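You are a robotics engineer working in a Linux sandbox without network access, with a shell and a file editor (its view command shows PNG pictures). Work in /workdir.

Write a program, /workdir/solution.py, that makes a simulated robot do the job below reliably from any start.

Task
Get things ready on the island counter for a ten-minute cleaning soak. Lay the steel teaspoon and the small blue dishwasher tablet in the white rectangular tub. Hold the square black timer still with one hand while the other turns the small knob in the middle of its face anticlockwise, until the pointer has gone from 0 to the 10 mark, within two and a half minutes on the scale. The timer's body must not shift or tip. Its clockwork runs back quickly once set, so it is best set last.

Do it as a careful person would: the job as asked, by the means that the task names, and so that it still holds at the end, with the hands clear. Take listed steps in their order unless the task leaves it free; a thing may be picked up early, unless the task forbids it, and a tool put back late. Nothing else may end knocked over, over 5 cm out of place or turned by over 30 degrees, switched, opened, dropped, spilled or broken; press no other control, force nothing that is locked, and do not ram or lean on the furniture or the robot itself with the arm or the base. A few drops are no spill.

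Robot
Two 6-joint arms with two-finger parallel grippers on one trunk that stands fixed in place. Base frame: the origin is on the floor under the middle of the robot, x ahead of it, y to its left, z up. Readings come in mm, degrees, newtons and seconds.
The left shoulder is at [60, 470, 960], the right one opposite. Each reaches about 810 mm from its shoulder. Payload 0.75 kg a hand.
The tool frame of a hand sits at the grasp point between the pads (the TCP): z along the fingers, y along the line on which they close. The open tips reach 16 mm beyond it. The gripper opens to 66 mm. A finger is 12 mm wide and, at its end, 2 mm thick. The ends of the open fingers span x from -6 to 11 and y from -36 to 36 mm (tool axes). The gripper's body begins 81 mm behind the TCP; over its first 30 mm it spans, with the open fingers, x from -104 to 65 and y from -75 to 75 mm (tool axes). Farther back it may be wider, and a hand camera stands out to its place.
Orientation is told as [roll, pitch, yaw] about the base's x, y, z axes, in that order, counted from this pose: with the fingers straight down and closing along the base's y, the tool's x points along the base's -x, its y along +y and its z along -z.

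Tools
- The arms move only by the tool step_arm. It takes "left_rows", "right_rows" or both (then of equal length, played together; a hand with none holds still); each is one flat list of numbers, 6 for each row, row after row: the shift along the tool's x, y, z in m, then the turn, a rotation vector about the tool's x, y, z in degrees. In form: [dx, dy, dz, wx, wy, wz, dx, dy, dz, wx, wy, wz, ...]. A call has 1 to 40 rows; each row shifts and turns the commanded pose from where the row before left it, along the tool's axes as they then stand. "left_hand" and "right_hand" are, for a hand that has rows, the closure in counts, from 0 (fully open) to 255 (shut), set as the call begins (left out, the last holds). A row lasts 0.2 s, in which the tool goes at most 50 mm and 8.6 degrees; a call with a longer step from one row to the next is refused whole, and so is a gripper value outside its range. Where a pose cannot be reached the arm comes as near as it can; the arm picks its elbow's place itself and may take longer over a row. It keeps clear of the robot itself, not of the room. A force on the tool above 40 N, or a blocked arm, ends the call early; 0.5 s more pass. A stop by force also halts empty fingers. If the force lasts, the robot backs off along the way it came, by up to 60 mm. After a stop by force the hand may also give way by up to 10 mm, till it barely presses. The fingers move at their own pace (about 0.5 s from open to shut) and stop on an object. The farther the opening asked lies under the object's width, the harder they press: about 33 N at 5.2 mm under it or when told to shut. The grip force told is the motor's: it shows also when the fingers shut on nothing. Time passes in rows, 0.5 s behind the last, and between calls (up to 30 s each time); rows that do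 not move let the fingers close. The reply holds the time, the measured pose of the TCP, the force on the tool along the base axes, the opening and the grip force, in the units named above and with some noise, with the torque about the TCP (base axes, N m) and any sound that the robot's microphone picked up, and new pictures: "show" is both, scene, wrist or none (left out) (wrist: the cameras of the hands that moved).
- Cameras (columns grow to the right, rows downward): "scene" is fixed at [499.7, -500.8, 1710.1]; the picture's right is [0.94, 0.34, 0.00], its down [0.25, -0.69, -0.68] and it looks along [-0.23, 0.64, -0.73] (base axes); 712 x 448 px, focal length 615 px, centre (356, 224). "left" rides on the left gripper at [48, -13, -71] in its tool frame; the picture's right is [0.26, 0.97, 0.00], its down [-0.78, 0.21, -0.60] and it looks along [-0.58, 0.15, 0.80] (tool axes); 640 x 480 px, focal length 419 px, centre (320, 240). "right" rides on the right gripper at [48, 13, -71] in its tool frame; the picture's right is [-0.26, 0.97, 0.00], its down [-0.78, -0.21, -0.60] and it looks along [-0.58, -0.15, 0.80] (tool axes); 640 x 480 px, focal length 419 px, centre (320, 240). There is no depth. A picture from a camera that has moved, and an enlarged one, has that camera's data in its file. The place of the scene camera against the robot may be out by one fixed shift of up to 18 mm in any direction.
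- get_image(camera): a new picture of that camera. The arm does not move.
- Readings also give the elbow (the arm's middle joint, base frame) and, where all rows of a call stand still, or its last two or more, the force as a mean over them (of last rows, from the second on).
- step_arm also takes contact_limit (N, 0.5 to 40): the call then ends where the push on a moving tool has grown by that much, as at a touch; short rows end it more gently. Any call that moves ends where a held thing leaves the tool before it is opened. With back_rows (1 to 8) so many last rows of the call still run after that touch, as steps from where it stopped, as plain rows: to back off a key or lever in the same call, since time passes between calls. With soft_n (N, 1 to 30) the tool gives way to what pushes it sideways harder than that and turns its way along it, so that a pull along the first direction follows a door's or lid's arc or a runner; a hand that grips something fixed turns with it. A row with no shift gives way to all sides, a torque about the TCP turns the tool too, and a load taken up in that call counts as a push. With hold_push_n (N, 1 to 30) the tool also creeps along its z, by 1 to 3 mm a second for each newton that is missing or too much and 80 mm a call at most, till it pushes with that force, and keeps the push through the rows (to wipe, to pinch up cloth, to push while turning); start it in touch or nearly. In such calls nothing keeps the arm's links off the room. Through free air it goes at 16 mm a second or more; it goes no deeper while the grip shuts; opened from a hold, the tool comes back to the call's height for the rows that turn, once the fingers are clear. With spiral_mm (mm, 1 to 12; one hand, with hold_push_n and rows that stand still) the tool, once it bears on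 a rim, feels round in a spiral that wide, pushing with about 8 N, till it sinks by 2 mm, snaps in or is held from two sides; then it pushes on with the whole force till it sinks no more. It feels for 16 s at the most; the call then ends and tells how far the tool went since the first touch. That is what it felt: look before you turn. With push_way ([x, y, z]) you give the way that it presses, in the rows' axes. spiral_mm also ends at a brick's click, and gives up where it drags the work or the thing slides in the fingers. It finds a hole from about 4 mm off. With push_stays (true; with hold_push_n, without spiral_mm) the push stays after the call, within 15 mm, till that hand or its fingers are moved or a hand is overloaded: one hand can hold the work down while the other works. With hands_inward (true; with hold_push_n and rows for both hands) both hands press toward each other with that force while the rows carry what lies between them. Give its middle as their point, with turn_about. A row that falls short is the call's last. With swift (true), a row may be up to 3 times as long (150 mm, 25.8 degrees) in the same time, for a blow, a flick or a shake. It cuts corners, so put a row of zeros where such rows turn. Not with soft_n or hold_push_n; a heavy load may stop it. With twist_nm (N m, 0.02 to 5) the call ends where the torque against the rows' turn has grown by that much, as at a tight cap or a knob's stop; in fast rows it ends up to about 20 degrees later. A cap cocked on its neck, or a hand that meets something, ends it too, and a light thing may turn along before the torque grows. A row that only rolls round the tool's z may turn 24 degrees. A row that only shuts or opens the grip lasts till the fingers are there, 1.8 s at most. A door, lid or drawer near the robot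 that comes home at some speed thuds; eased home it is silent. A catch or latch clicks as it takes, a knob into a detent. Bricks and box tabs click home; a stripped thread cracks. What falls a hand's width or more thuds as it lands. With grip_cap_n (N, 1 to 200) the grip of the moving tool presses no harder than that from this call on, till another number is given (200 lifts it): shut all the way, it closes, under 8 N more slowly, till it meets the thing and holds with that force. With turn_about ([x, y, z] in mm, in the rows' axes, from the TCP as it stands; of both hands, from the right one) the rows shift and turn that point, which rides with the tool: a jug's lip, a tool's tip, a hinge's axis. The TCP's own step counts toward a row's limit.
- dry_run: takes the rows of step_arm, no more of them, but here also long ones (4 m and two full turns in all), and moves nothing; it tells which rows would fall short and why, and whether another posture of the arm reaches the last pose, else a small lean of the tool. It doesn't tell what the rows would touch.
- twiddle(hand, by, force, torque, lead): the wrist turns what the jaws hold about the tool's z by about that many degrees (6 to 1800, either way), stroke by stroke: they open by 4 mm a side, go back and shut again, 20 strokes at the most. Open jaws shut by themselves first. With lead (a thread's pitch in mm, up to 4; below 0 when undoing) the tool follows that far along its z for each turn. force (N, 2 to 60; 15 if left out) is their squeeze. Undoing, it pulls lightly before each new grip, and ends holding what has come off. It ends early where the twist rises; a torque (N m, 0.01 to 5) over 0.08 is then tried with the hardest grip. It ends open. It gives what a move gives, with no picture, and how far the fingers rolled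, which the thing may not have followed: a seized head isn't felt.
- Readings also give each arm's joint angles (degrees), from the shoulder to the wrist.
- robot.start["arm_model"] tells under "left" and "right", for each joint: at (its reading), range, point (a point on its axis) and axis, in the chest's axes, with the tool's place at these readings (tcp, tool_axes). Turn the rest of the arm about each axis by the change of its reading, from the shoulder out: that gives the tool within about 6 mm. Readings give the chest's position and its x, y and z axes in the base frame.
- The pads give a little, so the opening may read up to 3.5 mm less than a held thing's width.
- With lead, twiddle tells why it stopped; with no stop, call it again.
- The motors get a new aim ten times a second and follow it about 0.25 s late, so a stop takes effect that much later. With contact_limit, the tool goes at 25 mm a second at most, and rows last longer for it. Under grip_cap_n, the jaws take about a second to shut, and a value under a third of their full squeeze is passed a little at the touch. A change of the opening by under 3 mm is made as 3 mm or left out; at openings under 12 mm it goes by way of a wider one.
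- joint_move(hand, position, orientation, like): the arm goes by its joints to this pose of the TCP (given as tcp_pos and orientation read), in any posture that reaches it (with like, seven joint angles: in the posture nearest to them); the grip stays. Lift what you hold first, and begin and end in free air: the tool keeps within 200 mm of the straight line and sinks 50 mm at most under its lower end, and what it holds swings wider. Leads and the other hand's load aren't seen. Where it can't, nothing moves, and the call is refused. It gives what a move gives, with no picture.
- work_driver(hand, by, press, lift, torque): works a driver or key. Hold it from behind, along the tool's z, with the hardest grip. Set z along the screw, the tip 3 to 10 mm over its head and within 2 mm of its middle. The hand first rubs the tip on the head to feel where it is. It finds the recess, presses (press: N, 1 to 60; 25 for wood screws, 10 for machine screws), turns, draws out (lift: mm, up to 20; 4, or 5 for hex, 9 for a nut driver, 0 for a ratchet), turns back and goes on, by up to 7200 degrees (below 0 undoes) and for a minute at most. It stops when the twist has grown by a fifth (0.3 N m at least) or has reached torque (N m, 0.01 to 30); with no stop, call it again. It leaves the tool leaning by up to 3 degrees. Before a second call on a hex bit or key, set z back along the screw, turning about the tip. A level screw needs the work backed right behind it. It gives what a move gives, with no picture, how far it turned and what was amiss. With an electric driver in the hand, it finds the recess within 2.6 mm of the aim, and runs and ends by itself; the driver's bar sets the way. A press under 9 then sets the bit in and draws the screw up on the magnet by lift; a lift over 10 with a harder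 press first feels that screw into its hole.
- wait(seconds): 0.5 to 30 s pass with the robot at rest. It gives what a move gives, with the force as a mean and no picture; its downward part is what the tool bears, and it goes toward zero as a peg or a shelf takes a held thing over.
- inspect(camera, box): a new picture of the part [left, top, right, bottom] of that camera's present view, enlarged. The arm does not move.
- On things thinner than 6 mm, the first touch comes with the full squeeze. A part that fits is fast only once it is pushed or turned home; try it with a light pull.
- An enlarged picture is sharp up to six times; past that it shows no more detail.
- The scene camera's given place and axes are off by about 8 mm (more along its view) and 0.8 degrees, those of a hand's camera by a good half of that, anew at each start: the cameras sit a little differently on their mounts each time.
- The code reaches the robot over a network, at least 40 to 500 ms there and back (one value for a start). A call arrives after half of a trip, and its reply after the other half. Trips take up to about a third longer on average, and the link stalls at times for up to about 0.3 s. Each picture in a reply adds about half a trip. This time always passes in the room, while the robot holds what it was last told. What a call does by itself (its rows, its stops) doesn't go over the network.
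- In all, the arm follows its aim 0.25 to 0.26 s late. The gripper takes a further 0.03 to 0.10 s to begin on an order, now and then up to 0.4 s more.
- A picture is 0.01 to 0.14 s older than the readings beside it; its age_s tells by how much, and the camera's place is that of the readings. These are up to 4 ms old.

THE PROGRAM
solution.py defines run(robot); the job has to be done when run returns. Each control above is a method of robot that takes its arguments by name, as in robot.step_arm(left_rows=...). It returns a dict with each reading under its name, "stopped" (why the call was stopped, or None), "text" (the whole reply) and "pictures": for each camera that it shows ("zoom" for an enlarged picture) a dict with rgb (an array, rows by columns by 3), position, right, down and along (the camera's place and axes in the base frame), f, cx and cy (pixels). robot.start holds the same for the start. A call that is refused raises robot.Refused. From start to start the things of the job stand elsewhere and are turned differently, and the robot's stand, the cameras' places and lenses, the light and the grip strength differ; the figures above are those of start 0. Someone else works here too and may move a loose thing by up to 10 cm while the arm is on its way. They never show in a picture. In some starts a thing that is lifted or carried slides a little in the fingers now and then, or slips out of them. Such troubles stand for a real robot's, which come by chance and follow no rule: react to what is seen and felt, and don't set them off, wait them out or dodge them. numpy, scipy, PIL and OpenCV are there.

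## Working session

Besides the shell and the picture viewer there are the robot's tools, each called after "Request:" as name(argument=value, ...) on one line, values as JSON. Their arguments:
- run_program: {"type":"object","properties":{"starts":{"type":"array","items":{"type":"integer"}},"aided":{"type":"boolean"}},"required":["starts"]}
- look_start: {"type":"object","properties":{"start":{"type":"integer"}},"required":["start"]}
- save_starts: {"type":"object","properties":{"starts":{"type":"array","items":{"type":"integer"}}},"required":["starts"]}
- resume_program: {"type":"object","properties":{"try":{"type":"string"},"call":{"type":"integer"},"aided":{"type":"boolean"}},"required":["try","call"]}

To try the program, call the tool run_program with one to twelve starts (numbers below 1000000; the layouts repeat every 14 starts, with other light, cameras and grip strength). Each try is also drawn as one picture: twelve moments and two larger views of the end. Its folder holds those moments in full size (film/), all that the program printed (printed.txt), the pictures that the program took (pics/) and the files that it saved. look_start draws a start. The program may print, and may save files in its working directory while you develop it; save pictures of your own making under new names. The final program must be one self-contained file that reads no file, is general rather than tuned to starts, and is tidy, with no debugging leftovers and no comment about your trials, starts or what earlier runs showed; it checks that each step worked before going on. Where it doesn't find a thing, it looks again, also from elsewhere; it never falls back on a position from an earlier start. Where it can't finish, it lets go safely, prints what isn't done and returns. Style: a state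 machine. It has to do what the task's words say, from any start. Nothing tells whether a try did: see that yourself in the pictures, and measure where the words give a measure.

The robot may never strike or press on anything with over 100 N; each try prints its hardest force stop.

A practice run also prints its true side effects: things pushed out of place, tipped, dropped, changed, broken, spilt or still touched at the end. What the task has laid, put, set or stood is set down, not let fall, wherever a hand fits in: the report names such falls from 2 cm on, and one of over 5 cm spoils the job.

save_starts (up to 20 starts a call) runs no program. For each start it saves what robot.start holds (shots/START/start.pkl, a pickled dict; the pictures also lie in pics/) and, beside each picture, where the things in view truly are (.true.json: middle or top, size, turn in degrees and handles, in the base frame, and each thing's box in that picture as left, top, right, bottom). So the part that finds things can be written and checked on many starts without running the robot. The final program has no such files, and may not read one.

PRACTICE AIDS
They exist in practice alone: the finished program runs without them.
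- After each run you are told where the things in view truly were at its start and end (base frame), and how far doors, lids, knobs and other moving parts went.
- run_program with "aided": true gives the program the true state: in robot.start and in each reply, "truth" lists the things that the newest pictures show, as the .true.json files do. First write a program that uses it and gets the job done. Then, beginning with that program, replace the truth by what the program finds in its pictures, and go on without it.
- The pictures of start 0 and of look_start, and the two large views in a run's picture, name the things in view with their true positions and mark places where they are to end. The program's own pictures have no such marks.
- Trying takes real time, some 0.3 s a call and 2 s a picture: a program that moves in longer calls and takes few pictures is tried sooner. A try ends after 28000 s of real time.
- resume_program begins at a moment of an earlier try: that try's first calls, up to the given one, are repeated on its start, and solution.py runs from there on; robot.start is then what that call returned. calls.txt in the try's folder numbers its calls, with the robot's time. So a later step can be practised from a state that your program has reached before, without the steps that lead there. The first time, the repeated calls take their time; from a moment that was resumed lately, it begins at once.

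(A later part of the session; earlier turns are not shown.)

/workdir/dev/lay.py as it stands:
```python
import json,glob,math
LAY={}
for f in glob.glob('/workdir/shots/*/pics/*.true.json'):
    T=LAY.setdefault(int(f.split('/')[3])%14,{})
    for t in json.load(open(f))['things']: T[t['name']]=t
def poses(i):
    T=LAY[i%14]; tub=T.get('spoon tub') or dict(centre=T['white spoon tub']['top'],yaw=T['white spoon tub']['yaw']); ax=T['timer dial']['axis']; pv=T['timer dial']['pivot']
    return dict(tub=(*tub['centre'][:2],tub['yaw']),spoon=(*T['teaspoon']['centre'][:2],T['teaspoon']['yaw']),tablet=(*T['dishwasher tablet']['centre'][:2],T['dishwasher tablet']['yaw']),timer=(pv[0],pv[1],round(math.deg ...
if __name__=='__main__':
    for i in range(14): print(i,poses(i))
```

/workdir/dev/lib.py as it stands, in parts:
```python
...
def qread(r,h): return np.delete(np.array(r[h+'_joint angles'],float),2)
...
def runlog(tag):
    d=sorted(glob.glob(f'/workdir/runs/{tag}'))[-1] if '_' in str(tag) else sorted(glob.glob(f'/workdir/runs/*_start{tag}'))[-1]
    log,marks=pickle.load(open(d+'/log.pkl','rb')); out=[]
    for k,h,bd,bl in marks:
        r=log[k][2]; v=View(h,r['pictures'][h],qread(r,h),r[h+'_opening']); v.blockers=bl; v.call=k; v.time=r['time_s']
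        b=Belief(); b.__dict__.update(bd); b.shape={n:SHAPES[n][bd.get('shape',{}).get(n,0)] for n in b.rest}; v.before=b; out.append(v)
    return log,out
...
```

```bash
cd /workdir && cut -c1-170 runs/016_start48/trace.txt | sed -n '8,200p'; echo; cut -c1-170 runs/016_start34/trace.txt | tail -32; ls runs/016_start54/film
```

```text
 100.4 #29 carry_over spoon 
     look l 5.9 tub:40/40*[ 0.8 -0.8  0.2]
 117.8 #32 lay spoon  plan l 10.6 [ -0.1   3.   32.9  -1.2   0.3  24.9   0.2  -0.3 149.5  -2.5   5.8   0.    0.   25. ]
     entered [-0.6  0.1 -1.4] dz 0.7
 125.6 #35 seek spoon ['spoon']
     look l 65.8 tub:114/164
     found spoon [601.   55.  292.5] 4.0 0 moved [223.1 104.5 -37.1]
 130.0 #38 plan_transfer tablet 
 130.0 #38 approach tablet  plan l 24.7 [  0.1   2.5 -49.6  -5.    1.  -12.   -0.5   0.4  20.7 -25.   17.    5.5   0.2   5.6]
     look l 51.8 timer:19/21 tablet:56/56*[ 0.4  2.3 -0.1]
 148.3 #40 pick tablet 
     entered [-2.  -1.1 -1.4] dz 2.5
     grip 26.2
 156.3 #43 carry_over tablet 
     look l 25.9 timer:36/36*[0.5 1.2 0.2] tub:0/10 spoon:24/40
 161.2 #45 seek tablet ['tub']
     look l 25.9 timer:73/76*[-0.9 -0.4 -0.1] tub:78/91*[-0.4  1.4  0.2] spoon:43/43*[ 0.3 -0.4 -0.4]
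     found tub [590.8  47.2  90. ] 0.0 0 moved [-0.4  1.4  0.2]
 167.5 #47 carry_over tablet 
     look l 25.9 timer:39/39*[ 0.4  0.3 -0.1] tub:0/11 spoon:32/42
 173.8 #49 lay tablet  plan l 22.8 [  0.1   2.5 -49.6  -5.    1.  -12.   -0.5   0.4  20.7 -25.   17.    5.5   0.2   5.6]
     entered [-0.8  0.1 -0.1] dz 0.4
 180.4 #52 seek tablet ['tablet']
     look l 65.8 timer:15/15 tub:64/82*[0.3 1.1 0.3] spoon:62/72*[-0.5 -0.1  0.3]
     found tablet [573.4   4.3   0. ] 4.0 0 moved [ 222.3  187.4 -134.6]
 187.4 #55 plan_timer timer 
 187.4 #55 seek timer ['timer']
     look l 65.8 timer:222/234*[-0.1 -0.1  0. ] tub:88/89*[-0.  -1.1 -0.7] tablet:28/28*[ 0.8 -0.3  0.2] spoon:21/23
     found timer [ 576.4 -139.2   86.4] 0.0 0 moved [-0.1 -0.1  0. ]
 191.3 #57 plan_timer timer 
 191.3 #57 make_room timer 
 191.3 #57 approach tub  plan l 1.9 [  0.4  -0.2   0.6 -39.2  -1.3   0.3   0.3   0.5   0.4  -0.2]
     look l 29.7 tub:39/39*[ 0.9 -0.7 -0.2]
 228.0 #59 slide_tub tub 
     entered [1.2 0.7 0.6] dz -1.2
     grip 3.5
 239.2 #64 seek tub ['tub']
     look l 66.1 timer:74/74*[-0.4  0.3  0.1] tub:190/215*[-1.3 -0.5  0.3] tablet:56/56*[ 0.2 -1.   0.7] spoon:70/72*[0.1 0.7 0.6]
     found tub [616.2  74.9 109.3] 0.0 0 moved [-1.3 -0.5  0.3]
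 245.8 #67 plan_timer timer 
 245.8 #67 hold_timer timer  plan l 13.6 [-8.2 54.3 15. ] hold 3.7 [-39.9  -0.6  -0.6   0.6   5.5] 32
     look l 45.8 timer:78/78*[ 0.  -0.1 -0. ] tub:24/25
     look r 66.1 timer:68/70*[-0.3 -0.5  0.2] tub:38/38*[-0.1 -0.2 -0.2]
     entered [ 0.1 -0.8 -1.4] dz 1.0
     grip 45.1
 278.8 #74 turn_knob timer 
     look l 45.8 timer:76/76*[ 0.3  0.6 -0. ] tub:13/25
     pointer -0.1
 288.4 #79 recover timer 
 295.5 #82 seek timer ['tub', 'timer']
     look r 66.1 timer:60/66*[-0.1 -0.3 -0.2] tub:246/247*[-0.2  0.   0.2] tablet:35/35*[-0.   0.1 -0.4] spoon:45/68
     found timer [ 576.  -139.3   86.5] 0.0 0 moved [-0.1 -0.3 -0.2]
 307.1 #85 seek timer ['tub']
     look r 66.1 timer:80/82*[-0.5  0.2 -0. ] tub:179/206*[-0.1 -0.7 -0.1] tablet:45/45*[ 0.1 -0.4 -0. ] spoon:47/72
     found tub [615.8  74.1 109.2] 0.0 0 moved [-0.1 -0.7 -0.1]
 310.9 #87 plan_timer timer 
 310.9 #87 hold_timer timer  plan l 13.5 [-8.2 54.2 14.7] hold 3.7 [-39.9  -0.6  -0.9   0.5   4.2] 32
     look l 45.8 timer:83/85*[-0.  -0.8 -0.3] tub:23/23
     look r 66.1 timer:67/69*[ 0.1 -0.1  0.4] tub:37/37*[ 0.2 -0.2 -0.2]
     entered [-1.4 -0.4 -0.8] dz 1.5
     grip 45.1
 341.4 #93 turn_knob timer 
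     look l 45.8 timer:77/77*[0.2 0.4 0. ] tub:13/23
     pointer -0.3
     entered [-0.5 -0.  -0.9] dz -0.2
     grip 23.1
 360.3 #99 turn_knob timer 
     look l 46.2 timer:50/54*[-0.7  0.3 -0.2]
     pointer 21.4
     entered [-0.6 -1.6 -0.1] dz -1.7
     grip 23.1
 384.8 #108 turn_knob timer 
     look l 46.2 timer:49/53*[-0.2  0.2  0.1]
     pointer 34.3
     entered [0.7 0.9 0.1] dz 0.9
     grip 23.1
 405.0 #116 turn_knob timer 
     look l 46.2 timer:47/57*[-0.2  0.1  0. ]
     pointer 50.4
     entered [ 0.5 -0.7 -0. ] dz -0.6
     grip 23.1
 421.4 #123 check_pointer timer 
     look l 46.2 timer:66/71*[-0.2  0.1  0. ] tub:0/11
     pointer 62.2
 422.2 #124 let_go timer 
     look l 46.2 timer:71/71*[0.  0.3 0.5] tub:0/11
     pointer 58.9
 426.4 #127 finish timer 

     grip 3.4
 279.7 #73 seek tub ['tub']
     look l 66.0 timer:42/42*[1.  1.  0.3] tub:183/196*[-1.3 -0.7 -0.4] tablet:56/56*[-1.3  0.2 -1.1] spoon:65/72*[-1.5 -0.4 -0.3]
     found tub [616.4  73.6 109.6] 0.0 0 moved [-1.3 -0.7 -0.4]
 288.9 #76 plan_timer timer 
 288.9 #76 hold_timer timer  plan l 13.9 [-8.2 54.2 14.6] hold 3.7 [-39.7  -1.6  -0.8   0.9   2.4] 32
     look l 46.0 timer:78/78*[ 0.1 -0.4  0.2] tub:26/27*[-0.1 -0.3 -0.2]
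     look r 66.0 timer:65/71*[-0.2 -0.6 -0. ] tub:39/39*[ 0.1 -0.2 -0. ]
     entered [0.4 0.4 1. ] dz -1.0
     grip 45.0
 325.1 #85 turn_knob timer 
     look l 46.0 timer:72/72*[0.6 0.6 0.3] tub:25/27*[-0.1  0.1 -0. ]
     pointer -0.0
     entered [-0.9  0.5 -0.2] dz 0.4
     grip 23.0
 345.8 #91 turn_knob timer 
     look l 46.0 timer:58/66*[-1.   0.1 -0.6]
     pointer 21.0
     entered [ 1.   0.  -0.5] dz 0.0
     grip 23.1
 365.4 #97 turn_knob timer 
     look l 46.1 timer:50/58*[-0.6  0.2  0.1]
     pointer 37.8
     entered [-0.8  0.5 -0.2] dz 0.4
     grip 23.1
 380.2 #103 check_pointer timer 
     look l 46.1 timer:63/69*[-0.1  0.1  0.1] tub:13/13
     pointer 58.4
 381.0 #104 let_go timer 
     look l 46.1 timer:70/70*[-0.   0.3  0.4] tub:13/13
     pointer 55.3
 385.1 #107 finish timer 
00_0s.png
01_11s.png
02_26s.png
03_41s.png
04_56s.png
05_86s.png
06_101s.png
07_127s.png
08_144s.png
09_168s.png
10_188s.png
11_208s.png
```

```bash
cd /workdir/dev && export OMP_NUM_THREADS=1 OPENBLAS_NUM_THREADS=1 && cat > calls.py <<'E'
from lib import *
log,V=runlog(sys.argv[1]); h=sys.argv[4]
for k in range(int(sys.argv[2]),min(len(log),int(sys.argv[3]))):
    n,a,r=log[k]
    print(k,n[:4],' '.join(f'{x[0]}{len(y)//6}' if 'rows' in x else f'{x}={y}' for x,y in a.items())[:44],r['time_s'],f"+{r['time_s']-log[k-1][2]['time_s']:.1f}",np.array(r[h+'_ft_force']).round(),qread(r,h),np.array(r[h+'_tcp_pos']))
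E
python calls.py 016_start48 73 82 left; python calls.py 016_start48 92 125 left
python - <<'E'
from lib import *
ims=[cv2.imread(sorted(glob.glob(f'/workdir/runs/{t}/film/*'))[-1]) for t in '016_start54 016_start25 015_start23 014_start17 016_start34 016_start48'.split()]
cv2.imwrite('/workdir/my/p.png',np.vstack([np.hstack([cv2.resize(i,(640,403)) for i in ims[k:k+3]]) for k in (0,3)]))
E
```

```text
73 step r1 grip_cap_n=12 right_hand=255 278.8 +2.2 [ 4. -3. -2.] [  52.1   44.    67.  -127.2   35.7   39.6] [ 567.7  -32.  1034.9]
74 step l1 show=wrist 279.6 +0.8 [ 4. -5. -2.] [  52.1   43.9   67.  -127.2   35.7   39.6] [ 567.7  -32.1 1035. ]
75 step l16 283.4 +3.8 [-10.  11.  -4.] [  50.6   53.6   49.4 -145.9   21.6   53.3] [ 576.7  -94.  1040.9]
76 step l5 285.1 +1.7 [ 9. -9. -2.] [  50.6   53.5   48.8 -145.9   21.4   53.4] [ 576.5  -94.9 1044.7]
77 step l5 286.8 +1.7 [ 3. -4. -3.] [  50.6   54.    48.9 -146.    21.1   53.4] [ 576.8  -95.5 1038.8]
78 step l5 288.4 +1.6 [-3.  2. -0.] [  50.4   53.    49.1 -146.8   21.1   54.4] [ 576.6  -93.7 1049.7]
79 step l15 292.0 +3.6 [ 4. -4. -2.] [  52.2   43.5   66.5 -126.4   35.4   39. ] [ 567.3  -33.2 1042.5]
80 step r1 grip_cap_n=200.0 right_hand=0 293.0 +1.0 [ 4. -4. -1.] [  52.3   43.5   66.5 -126.4   35.4   39. ] [ 567.2  -33.2 1042.6]
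81 step r9 295.5 +2.5 [ 4. -4. -1.] [  52.3   43.5   66.5 -126.4   35.4   39. ] [ 567.2  -33.1 1042.9]
92 step r1 grip_cap_n=12 right_hand=255 341.4 +2.5 [ 0. -1. -1.] [  52.1   44.3   66.3 -126.9   35.2   39.3] [ 568.6  -34.1 1034.7]
93 step l1 show=wrist 342.2 +0.8 [ 1. -2. -2.] [  52.1   44.3   66.3 -126.9   35.2   39.3] [ 568.5  -33.9 1035. ]
94 step l16 346.1 +3.9 [-10.   8.  -3.] [  50.4   53.4   49.5 -147.8   21.2   55.2] [ 576.6  -94.  1042.4]
95 step l1 grip_cap_n=26 left_hand=255 347.7 +1.6 [-3.  3.  0.] [  50.4   53.4   49.4 -146.7   21.2   54.1] [ 577.3  -93.5 1043.1]
96 step l28 353.9 +6.2 [-15.  22.  -6.] [ 49.6  55.4  27.3 -15.9  26.4 -57.7] [ 575.8  -97.9 1057.7]
97 step l1 grip_cap_n=200.0 left_hand=77 354.9 +1.0 [ 15. -21.   3.] [ 49.6  55.5  27.5 -15.8  25.6 -56.9] [ 575.9  -99.2 1056.7]
98 step l24 360.3 +5.4 [ 3. -2.  0.] [  50.    47.    61.7 -153.8   26.4   62.3] [ 565.6  -70.7 1043.1]
99 step l1 show=wrist 361.1 +0.8 [ 3. -2. -1.] [  50.    47.    61.7 -153.8   26.4   62.3] [ 565.6  -70.6 1043.1]
100 step l8 365.8 +4.7 [-10.  10.  -3.] [  50.5   53.5   49.5 -146.4   21.3   53.8] [ 576.5  -93.9 1039.7]
101 step l5 367.5 +1.7 [ 7. -8.  0.] [  50.5   52.9   49.6 -147.8   21.8   55.4] [ 575.5  -93.8 1048.6]
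102 step l5 369.2 +1.7 [-9. 10. -2.] [  50.5   53.6   49.5 -146.8   20.9   54.2] [ 576.3  -94.9 1038.4]
103 step l5 370.8 +1.6 [ 15. -16.  -2.] [  50.5   53.6   49.5 -147.9   21.6   55.4] [ 576.   -94.8 1040.7]
104 step l1 grip_cap_n=26 left_hand=255 372.2 +1.4 [ 4. -7.  0.] [  50.6   53.3   49.7 -147.7   21.7   55. ] [ 574.9  -95.  1042.7]
105 step l29 378.6 +6.4 [-2.  6. -4.] [ 49.7  54.5  29.4 -16.8  24.5 -56.7] [ 573.4  -99.2 1058.1]
106 step l1 grip_cap_n=200.0 left_hand=77 379.6 +1.0 [-12.  14.  -6.] [ 49.7  54.5  29.3 -15.6  24.9 -57.1] [ 572.9  -99.1 1058. ]
107 step l23 384.8 +5.2 [ 10. -12.   0.] [  50.1   47.    61.7 -154.1   26.3   62.3] [ 564.2  -72.3 1042.9]
108 step l1 show=wrist 385.6 +0.8 [  9. -12.   1.] [  50.1   47.    61.7 -154.1   26.3   62.3] [ 564.1  -72.2 1042.7]
109 step l8 387.9 +2.3 [-1.  0. -2.] [  50.5   53.2   50.  -147.4   21.4   54.9] [ 575.4  -93.9 1041.5]
110 step l5 389.6 +1.7 [-1.  2. -2.] [  50.5   53.3   49.9 -146.7   21.6   54.5] [ 576.3  -93.3 1041.3]
111 step l5 391.2 +1.6 [-3.  3. -1.] [  50.5   53.2   49.6 -146.6   21.3   54.1] [ 576.1  -93.9 1043.6]
112 step l1 grip_cap_n=26 left_hand=255 392.6 +1.4 [ 6. -8.  0.] [  50.4   53.2   49.6 -147.6   21.3   55.3] [ 576.2  -93.9 1043.7]
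113 step l28 398.8 +6.2 [-18.  25.  -9.] [ 49.6  54.3  29.5 -16.   24.9 -57.2] [ 574.3  -97.7 1058.1]
114 step l1 grip_cap_n=200.0 left_hand=77 399.8 +1.0 [-12.  17.  -6.] [ 49.6  54.3  28.9 -16.3  25.2 -56.5] [ 574.7  -97.1 1063.2]
115 step l23 405.0 +5.2 [ 1. -2. -2.] [  50.1   47.3   61.8 -154.2   26.3   62.2] [ 564.2  -72.6 1038.3]
116 step l1 show=wrist 405.8 +0.8 [ 1. -1. -3.] [  50.1   47.3   61.8 -154.2   26.3   62.2] [ 564.2  -72.6 1038.5]
117 step l8 408.1 +2.3 [ 7. -8. -1.] [  50.5   53.2   49.6 -147.7   21.1   55.4] [ 575.8  -94.5 1043.8]
118 step l5 409.9 +1.8 [-10.   9.  -3.] [  50.5   53.2   49.8 -146.8   21.3   54.2] [ 575.9  -94.  1041.4]
119 step l1 grip_cap_n=26 left_hand=255 411.6 +1.7 [-8.  5.  0.] [  50.6   53.2   49.7 -146.6   21.6   54.4] [ 575.4  -93.9 1043.5]
120 step l25 417.3 +5.7 [ 2. -6. -1.] [ 50.1  51.4  39.  -35.7  14.7 -41.8] [ 573.2  -97.5 1056.4]
121 step l1 grip_cap_n=200.0 left_hand=77 418.3 +1.0 [  8. -17.  -1.] [ 50.1  51.4  39.2 -36.8  14.1 -40.3] [ 573.4  -97.8 1056. ]
122 step l12 421.4 +3.1 [ 1. -1. -2.] [ 51.5  40.1  56.4 -61.1  25.6 -15.3] [ 562.1  -39.2 1054.8]
123 step l1 show=wrist 422.2 +0.8 [-1.  3. -2.] [ 51.5  40.1  56.4 -60.7  25.7 -15.7] [ 562.   -39.  1054.3]
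124 step r1 grip_cap_n=200.0 right_hand=0 423.3 +1.1 [-2.  2. -2.] [ 51.5  40.1  56.4 -60.7  25.7 -15.7] [ 562.   -39.  1054.5]
```

View /workdir/my/p.png

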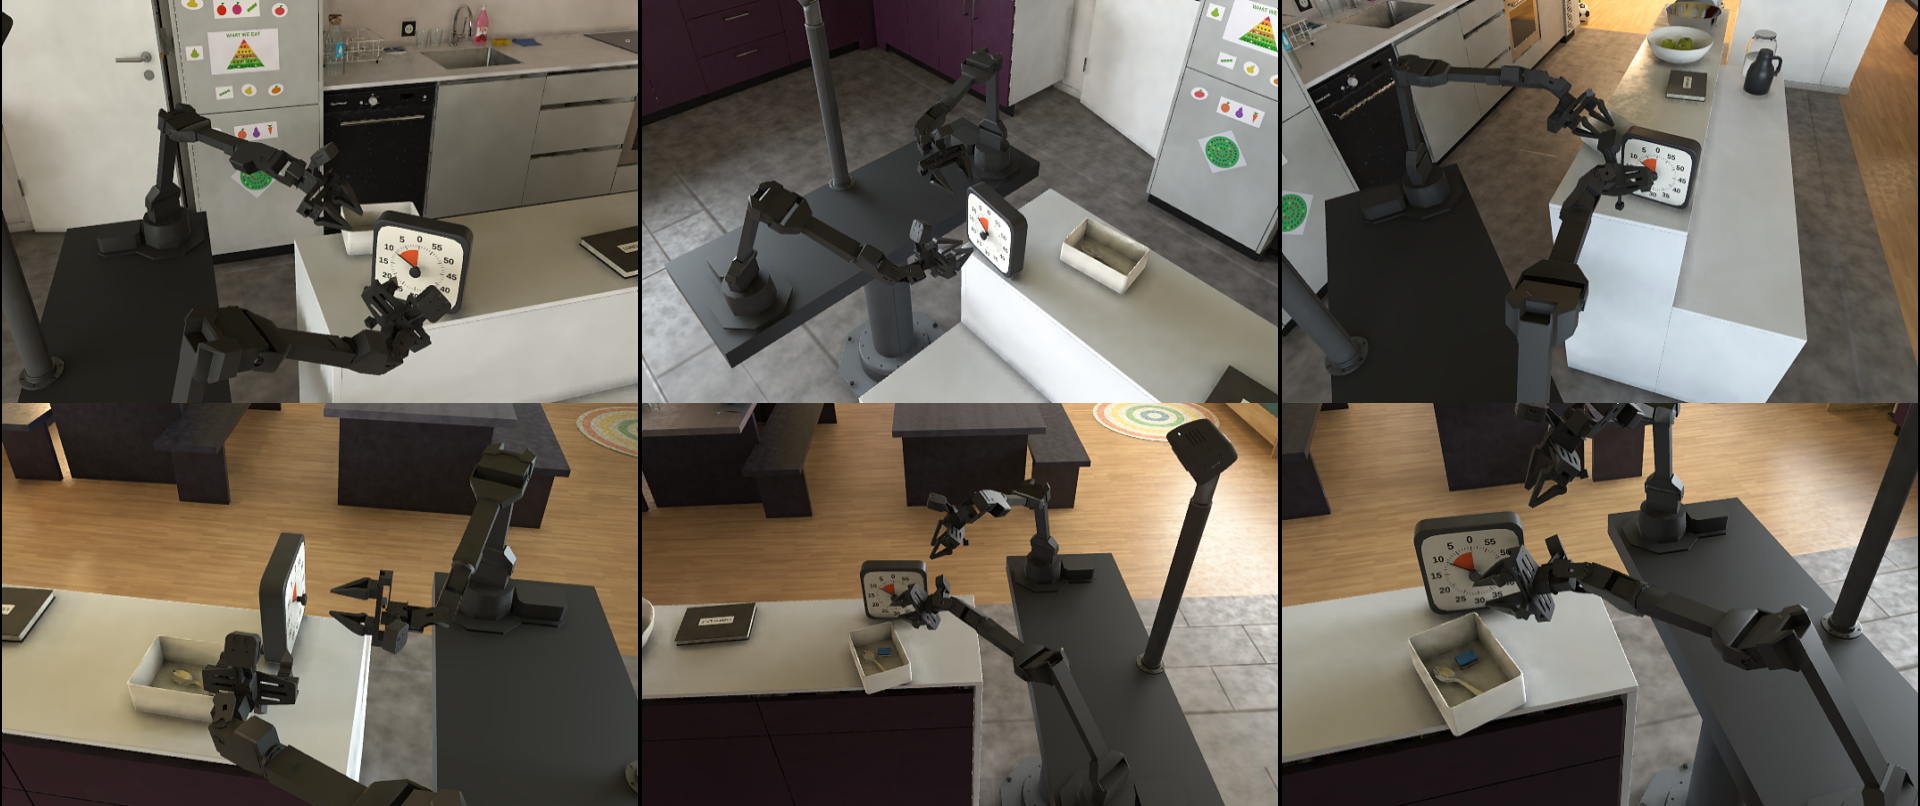

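```bash
cd /workdir && wc -l src/*.py && cat src/p6_arms.py
```

```text
  126 src/p1_geometry.py
  185 src/p2_shapes.py
  292 src/p3_vision.py
  220 src/p4_eyes.py
  404 src/p5_plan.py
  135 src/p6_arms.py
  131 src/p7_skills.py
  406 src/p8_job.py
 1899 total


# ---------------------------------------------------------------------------------------- arms

STRETCHED = 45.0  # the elbow's angle below which the force reading is mostly friction


class Halted(Exception):
    """A motion could not be made, or ended early."""


def sag_and_play(hand, joints):
    """A joint comes to rest within a band about its command: the band's middle and half its width."""
    nudged = joints[..., None, :] + np.vstack([np.zeros(6), np.eye(6)])
    hand_middle = carry(forward(hand, nudged), np.array([[-8, 0, -135]]))[..., 0, 2]
    energy = 9.81e-3 * (0.83 * elbow_place(hand, nudged)[..., 2] + 1.28 * hand_middle)
    torque = (energy[..., :1] - energy[..., 1:]) / np.radians(1)
    return ([0, 0.3, -0.9, 0, -0.15, 0] + torque * [0, 0.145, 0.33, 0.42, 0.65, 0.6],
            [0.14, 0.4, 0.33, 0.18, 0.2, 0.19] + np.abs(torque) * [0, 0.1, 0, 0, 0, 0])


def closure(opening):
    return round(255 * (1 - opening / FULL_OPENING))


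def stride(poses):
    """The lengths of the steps between tool poses, with turns counted as 5.5 mm a degree."""
    steps = undo(poses[:-1]) @ poses[1:]
    return np.maximum(length(steps[:, :3, 3]), 5.5 * length(turn_vector(steps)))


class Arms:
    """Moves the arms along lists of postures, making up for the sag and the play of their joints."""

    def __init__(self, robot):
        self.robot, self.reading = robot, robot.start
        self.command = {hand: forward(hand, self.joints(hand)) for hand in SIDE}
        self.bias = {hand: np.zeros((3, 6)) for hand in SIDE}  # for joints that go down, stand, or go up

    def joints(self, hand):
        return np.delete(np.array(self.reading[f"{hand}_joint angles"], float), 2)

    def opening(self, hand):
        return float(self.reading[f"{hand}_opening"])

    def time(self):
        return float(self.reading["time_s"])

    def wait(self, seconds):
        self.reading = self.robot.wait(seconds=float(np.clip(seconds, 0.5, 30)))

    def centred(self, hand, joints):
        """The command that holds a posture without straining against the joints' friction."""
        return forward(hand, joints - sag_and_play(hand, joints)[0] + self.bias[hand][[0, 2]].mean(0))

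    def anchor(self, hand):
        """Give an absolute command, so that the rows that follow start from a known pose."""
        joints = self.joints(hand)
        pose = self.centred(hand, joints)
        angles = Rotation.from_matrix((pose @ POINTING_DOWN)[:3, :3]).as_euler("xyz", degrees=True)
        try:
            self.reading = self.robot.joint_move(hand=hand, position=pose[:3, 3].tolist(), orientation=angles.tolist(),
                                                 like=np.insert(joints, 2, 0).tolist())
        except self.robot.Refused:
            return
        self.command[hand] = forward(hand, self.joints(hand)) if self.reading["stopped"] else pose

    def send(self, aims, **options):
        """Play lists of commanded poses, one list for each hand that moves."""
        count = max(len(poses) for poses in aims.values())
        aims = {hand: list(poses) + [poses[-1]] * (count - len(poses)) for hand, poses in aims.items()}
        for first in range(0, count, 40):
            rows = {}
            for hand, poses in aims.items():
                part = np.array([self.command[hand]] + poses[first:first + 40])
                steps = undo(part[:-1]) @ part[1:]
                rows[f"{hand}_rows"] = np.hstack([steps[:, :3, 3] / 1000, turn_vector(steps)]).ravel().tolist()
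            try:
                self.reading = self.robot.step_arm(**rows, **options)
            except self.robot.Refused as refusal:
                raise Halted(str(refusal)) from refusal
            for hand, poses in aims.items():
                stopped = self.reading["stopped"]
                self.command[hand] = forward(hand, self.joints(hand)) if stopped else poses[:first + 40][-1]
            if self.reading["stopped"]:
                raise Halted(self.reading["stopped"])

    def aims(self, hand, postures, pace):
        """Commanded poses that take an arm through some postures, and the way that each joint goes last."""
        postures = np.vstack([self.joints(hand), postures])
        postures = np.vstack([postures[:1], *(np.linspace(a, b, 7)[1:] for a, b in zip(postures, postures[1:]))])
        strides = np.maximum(stride(forward(hand, postures)), 4 * np.abs(np.diff(postures, axis=0)).max(1))
        gone = np.r_[0, np.cumsum(strides + 1e-6)]
        count = int(np.ceil(gone[-1] / pace)) + 1
        speeds = np.minimum(np.minimum(np.arange(1, count + 1) / 2, np.arange(count, 0, -1) / 3), 1)
        marks = np.r_[0, np.cumsum(speeds)] / speeds.sum() * gone[-1]
        rows = np.column_stack([np.interp(marks, gone, angles) for angles in postures.T])
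        ways = np.zeros((count + 1, 6))
        for k, step in enumerate(np.diff(rows, axis=0)):
            ways[k + 1] = np.clip(ways[k] + step / 0.06, -1, 1)
        middle, half = sag_and_play(hand, rows)
        bias = self.bias[hand][np.round(ways).astype(int) + 1, np.arange(6)]
        poses = forward(hand, rows - middle + half * ways + bias)[1:]
        poses = np.array([self.command[hand], *poses, poses[-1], poses[-1], self.centred(hand, rows[-1])])
        aims = [blend(a, b, np.linspace(0, 1, 2 + int(size / 46))[1:])
                for a, b, size in zip(poses, poses[1:], stride(poses))]
        return np.concatenate(aims), np.round(ways[-1]).astype(int)

    def follow(self, paths, pace=36, free=True, resumes=3, **options):
        """Go through postures at `pace` mm a row. In free air, what is missed at the end is learnt from."""
        planned = {hand: self.aims(hand, postures, pace) for hand, postures in paths.items()}
        try:
            self.send({hand: aims for hand, (aims, _) in planned.items()}, **options)
        except Halted as reason:  # in a stretched arm the joints' friction alone can read as too much force
            if not (resumes and "force" in str(reason) and any(self.joints(hand)[2] < STRETCHED for hand in paths)):
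                raise
            rest = {hand: way[length(way - self.joints(hand)).argmin():] for hand, way in paths.items()}
            self.follow(rest, 0.75 * pace, free, resumes - 1, **options)
            return
        for hand, (_, ways) in planned.items():
            missed = paths[hand][-1] - self.joints(hand)
            if free and np.abs(missed).max() > 6:
                raise Halted(f"the {hand} arm fell short")
            if free:
                self.bias[hand][ways + 1, np.arange(6)] += 0.6 * np.clip(missed, -0.5, 0.5) * (ways != 0)
                self.bias[hand] = np.clip(self.bias[hand], -0.8, 0.8)

    def grip(self, hand, opening, force=200.0):
        """Move the fingers, and return the opening that they come to."""
        self.send({hand: [self.command[hand]]}, grip_cap_n=force, **{f"{hand}_hand": closure(opening)})
        return self.opening(hand)

    def picture(self, hand):
        self.send({hand: [self.command[hand]]}, show="wrist")
        return View(hand, self.reading["pictures"][hand], self.joints(hand), self.opening(hand))
```

```bash
cd /workdir && cat src/p7_skills.py
```

```text
# -------------------------------------------------------------------------------------- skills

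PARK = np.array([10.0, -5, 45, 0, 100, 0])
SURVEY = np.array([[40.0, -15, 65, -34, 113, -93], [21, -15, 82, 59, 51, 127],
                   [46, 10, 41, 12, 57, 135], [55, -9, 52, -7, 73, 147]])  # high postures that overlook the counter


class Worker:
    """Arms and eyes together: motions told in true poses, and looking."""

    def __init__(self, robot):
        self.arms, self.eyes = Arms(robot), Eyes()
        self.rng = np.random.default_rng(0)
        self.load = {}  # what a hand carries, as balls in its tool frame
        self.way_in = {}  # the leg by which a hand has come among the things

    @property
    def belief(self):
        return self.eyes.belief

    def tool(self, hand):
        return self.belief.tool(hand, self.arms.joints(hand))

    def in_hand(self, hand, opening=FULL_OPENING):
        """The hand and its load as balls, with the fingers no wider than now."""
        balls = hand_balls(hand, min(opening, self.arms.opening(hand)))
        return np.vstack([self.load[hand], balls]) if hand in self.load else balls

    def balls(self, hand, joints=None):
        joints = self.arms.joints(hand) if joints is None else joints
        return arm_balls(hand, joints, self.belief.tool(hand, joints), self.in_hand(hand))

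    def planner(self, hand, balls=None, belief=None):
        """A planner for this arm; unless balls are given for the other arm, that one is at work or will be parked."""
        if balls is None:
            balls = self.balls(OTHER[hand], None if OTHER[hand] in self.way_in else PARK)
        return Planner(belief or self.belief, hand, balls, self.rng)

    def best_plan(self, family, hands, enough, searches=3, belief=None):
        """The best plan of the first hand, unless that costs more than `enough` and the second has a better one."""
        plans = []
        for hand in hands:
            if not plans or plans[0].cost > enough:
                plans.append(self.planner(hand, belief=belief).best(family, searches=searches))
        return min(plans, key=lambda plan: plan.cost)

    def travel(self, hand, joints, opening=None):
        """Go to a posture through free air. Empty fingers narrow to `opening` on the way, or widen to it on arrival."""
        loaded, now = hand in self.load, self.arms.opening(hand)
        opening = now if loaded or opening is None else opening
        way = self.planner(hand, self.balls(OTHER[hand])).route(self.arms.joints(hand), joints,
                                                                self.in_hand(hand, opening), loaded)
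        if way is None:
            raise Halted(f"there is no free way for the {hand} arm")
        fingers = {f"{hand}_hand": closure(opening)} if opening < now - 2 else {}
        self.arms.follow({hand: way}, 25 if loaded else 36, **fingers)
        if opening > now + 2:
            self.arms.grip(hand, opening)

    def reach(self, hand, leg):
        self.travel(hand, self.belief.joints(hand, leg.poses[0]), leg.opening)

    def park(self, hand):
        if hand not in self.way_in and np.abs(self.arms.joints(hand) - PARK).max() > 3:
            self.travel(hand, PARK)

    def glide(self, hand, poses, pace=14, **options):
        """Go through some poses on straight lines."""
        poses = [self.tool(hand), *poses]
        poses = np.concatenate([blend(a, b, [0.25, 0.5, 0.75, 1]) for a, b in zip(poses, poses[1:])])
        self.arms.follow({hand: self.belief.joints(hand, poses)}, pace, **options)

    def miss(self, hand, pose):
        """How far the tool is off a pose, along that pose's axes."""
        return np.abs((undo(pose) @ self.tool(hand))[:3, 3])

    def enter(self, hand, leg, tolerance):
        """Go along a leg, and correct the tool's place till it is within a tolerance along each of its axes."""
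        self.way_in[hand], goal = leg, leg.poses[-1]
        self.glide(hand, leg.poses[1:])
        for _ in range(3):
            if (self.miss(hand, goal) > tolerance).any() and self.miss(hand, goal).max() < 10:
                self.glide(hand, [goal])
        if (self.miss(hand, goal) > 2 * np.asarray(tolerance) + 2).any():
            raise Halted(f"the {hand} hand does not get to its place")

    def pinch(self, hand, force, least, most):
        """Close the fingers, and make sure that they stop on something of the right width."""
        if not least <= self.arms.grip(hand, 0, force) <= most:
            raise Halted(f"the {hand} hand has missed its hold")

    def withdraw(self, hand, pace=16):
        """Let go, unless the hand carries something, and go back out by the way in."""
        if hand in self.way_in:
            leg = self.way_in.pop(hand)
            depth = length(leg.poses[:, :3, 3] - self.tool(hand)[:3, 3]).argmin()
            if hand not in self.load and self.arms.opening(hand) < leg.opening - 3:
                self.arms.grip(hand, leg.opening)
                depth = len(leg.poses) - 1
            self.glide(hand, self.tool(hand) @ undo(leg.poses[depth]) @ leg.poses[depth::-1], pace, free=False)

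    def view(self, hand):
        view, other = self.arms.picture(hand), OTHER[hand]
        tool, corners = self.tool(other), np.vstack([np.eye(3), -np.eye(3)]) * 1.3
        links = link_balls(other, self.arms.joints(other), tool)
        parts = [links[:4], links[3:], moved_balls(tool, body_balls(other)),
                 moved_balls(tool, finger_balls(round(self.arms.opening(other))))]
        parts += [moved_balls(self.tool(holder), load) for holder, load in self.load.items()]
        view.blockers = [(part[:, None, :3] + part[:, None, 3:] * corners).reshape(-1, 3) for part in parts]
        return view

    def survey(self, stray=0.0):
        """Pictures of the whole counter by both hands, the widest ones first; the postures may stray a little."""
        views = {}
        for hand in ("right", "left"):
            self.park(OTHER[hand])
            for k, joints in enumerate(SURVEY + self.rng.uniform(-stray, stray, SURVEY.shape) * [1, 0, 1, 2, 2, 4]):
                self.travel(hand, joints, FULL_OPENING)
                views[-k, hand] = self.view(hand)
        return [views[key] for key in sorted(views)]

    def peer(self, family, hands):
        """Take a picture with whichever of these hands has the best view of the family, if any has one."""
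        plan = self.best_plan(family, hands, 6, 1)
        if plan.cost >= INFEASIBLE:
            return None
        self.park(OTHER[plan.hand])
        self.reach(plan.hand, plan.legs[0])
        return self.view(plan.hand)
```

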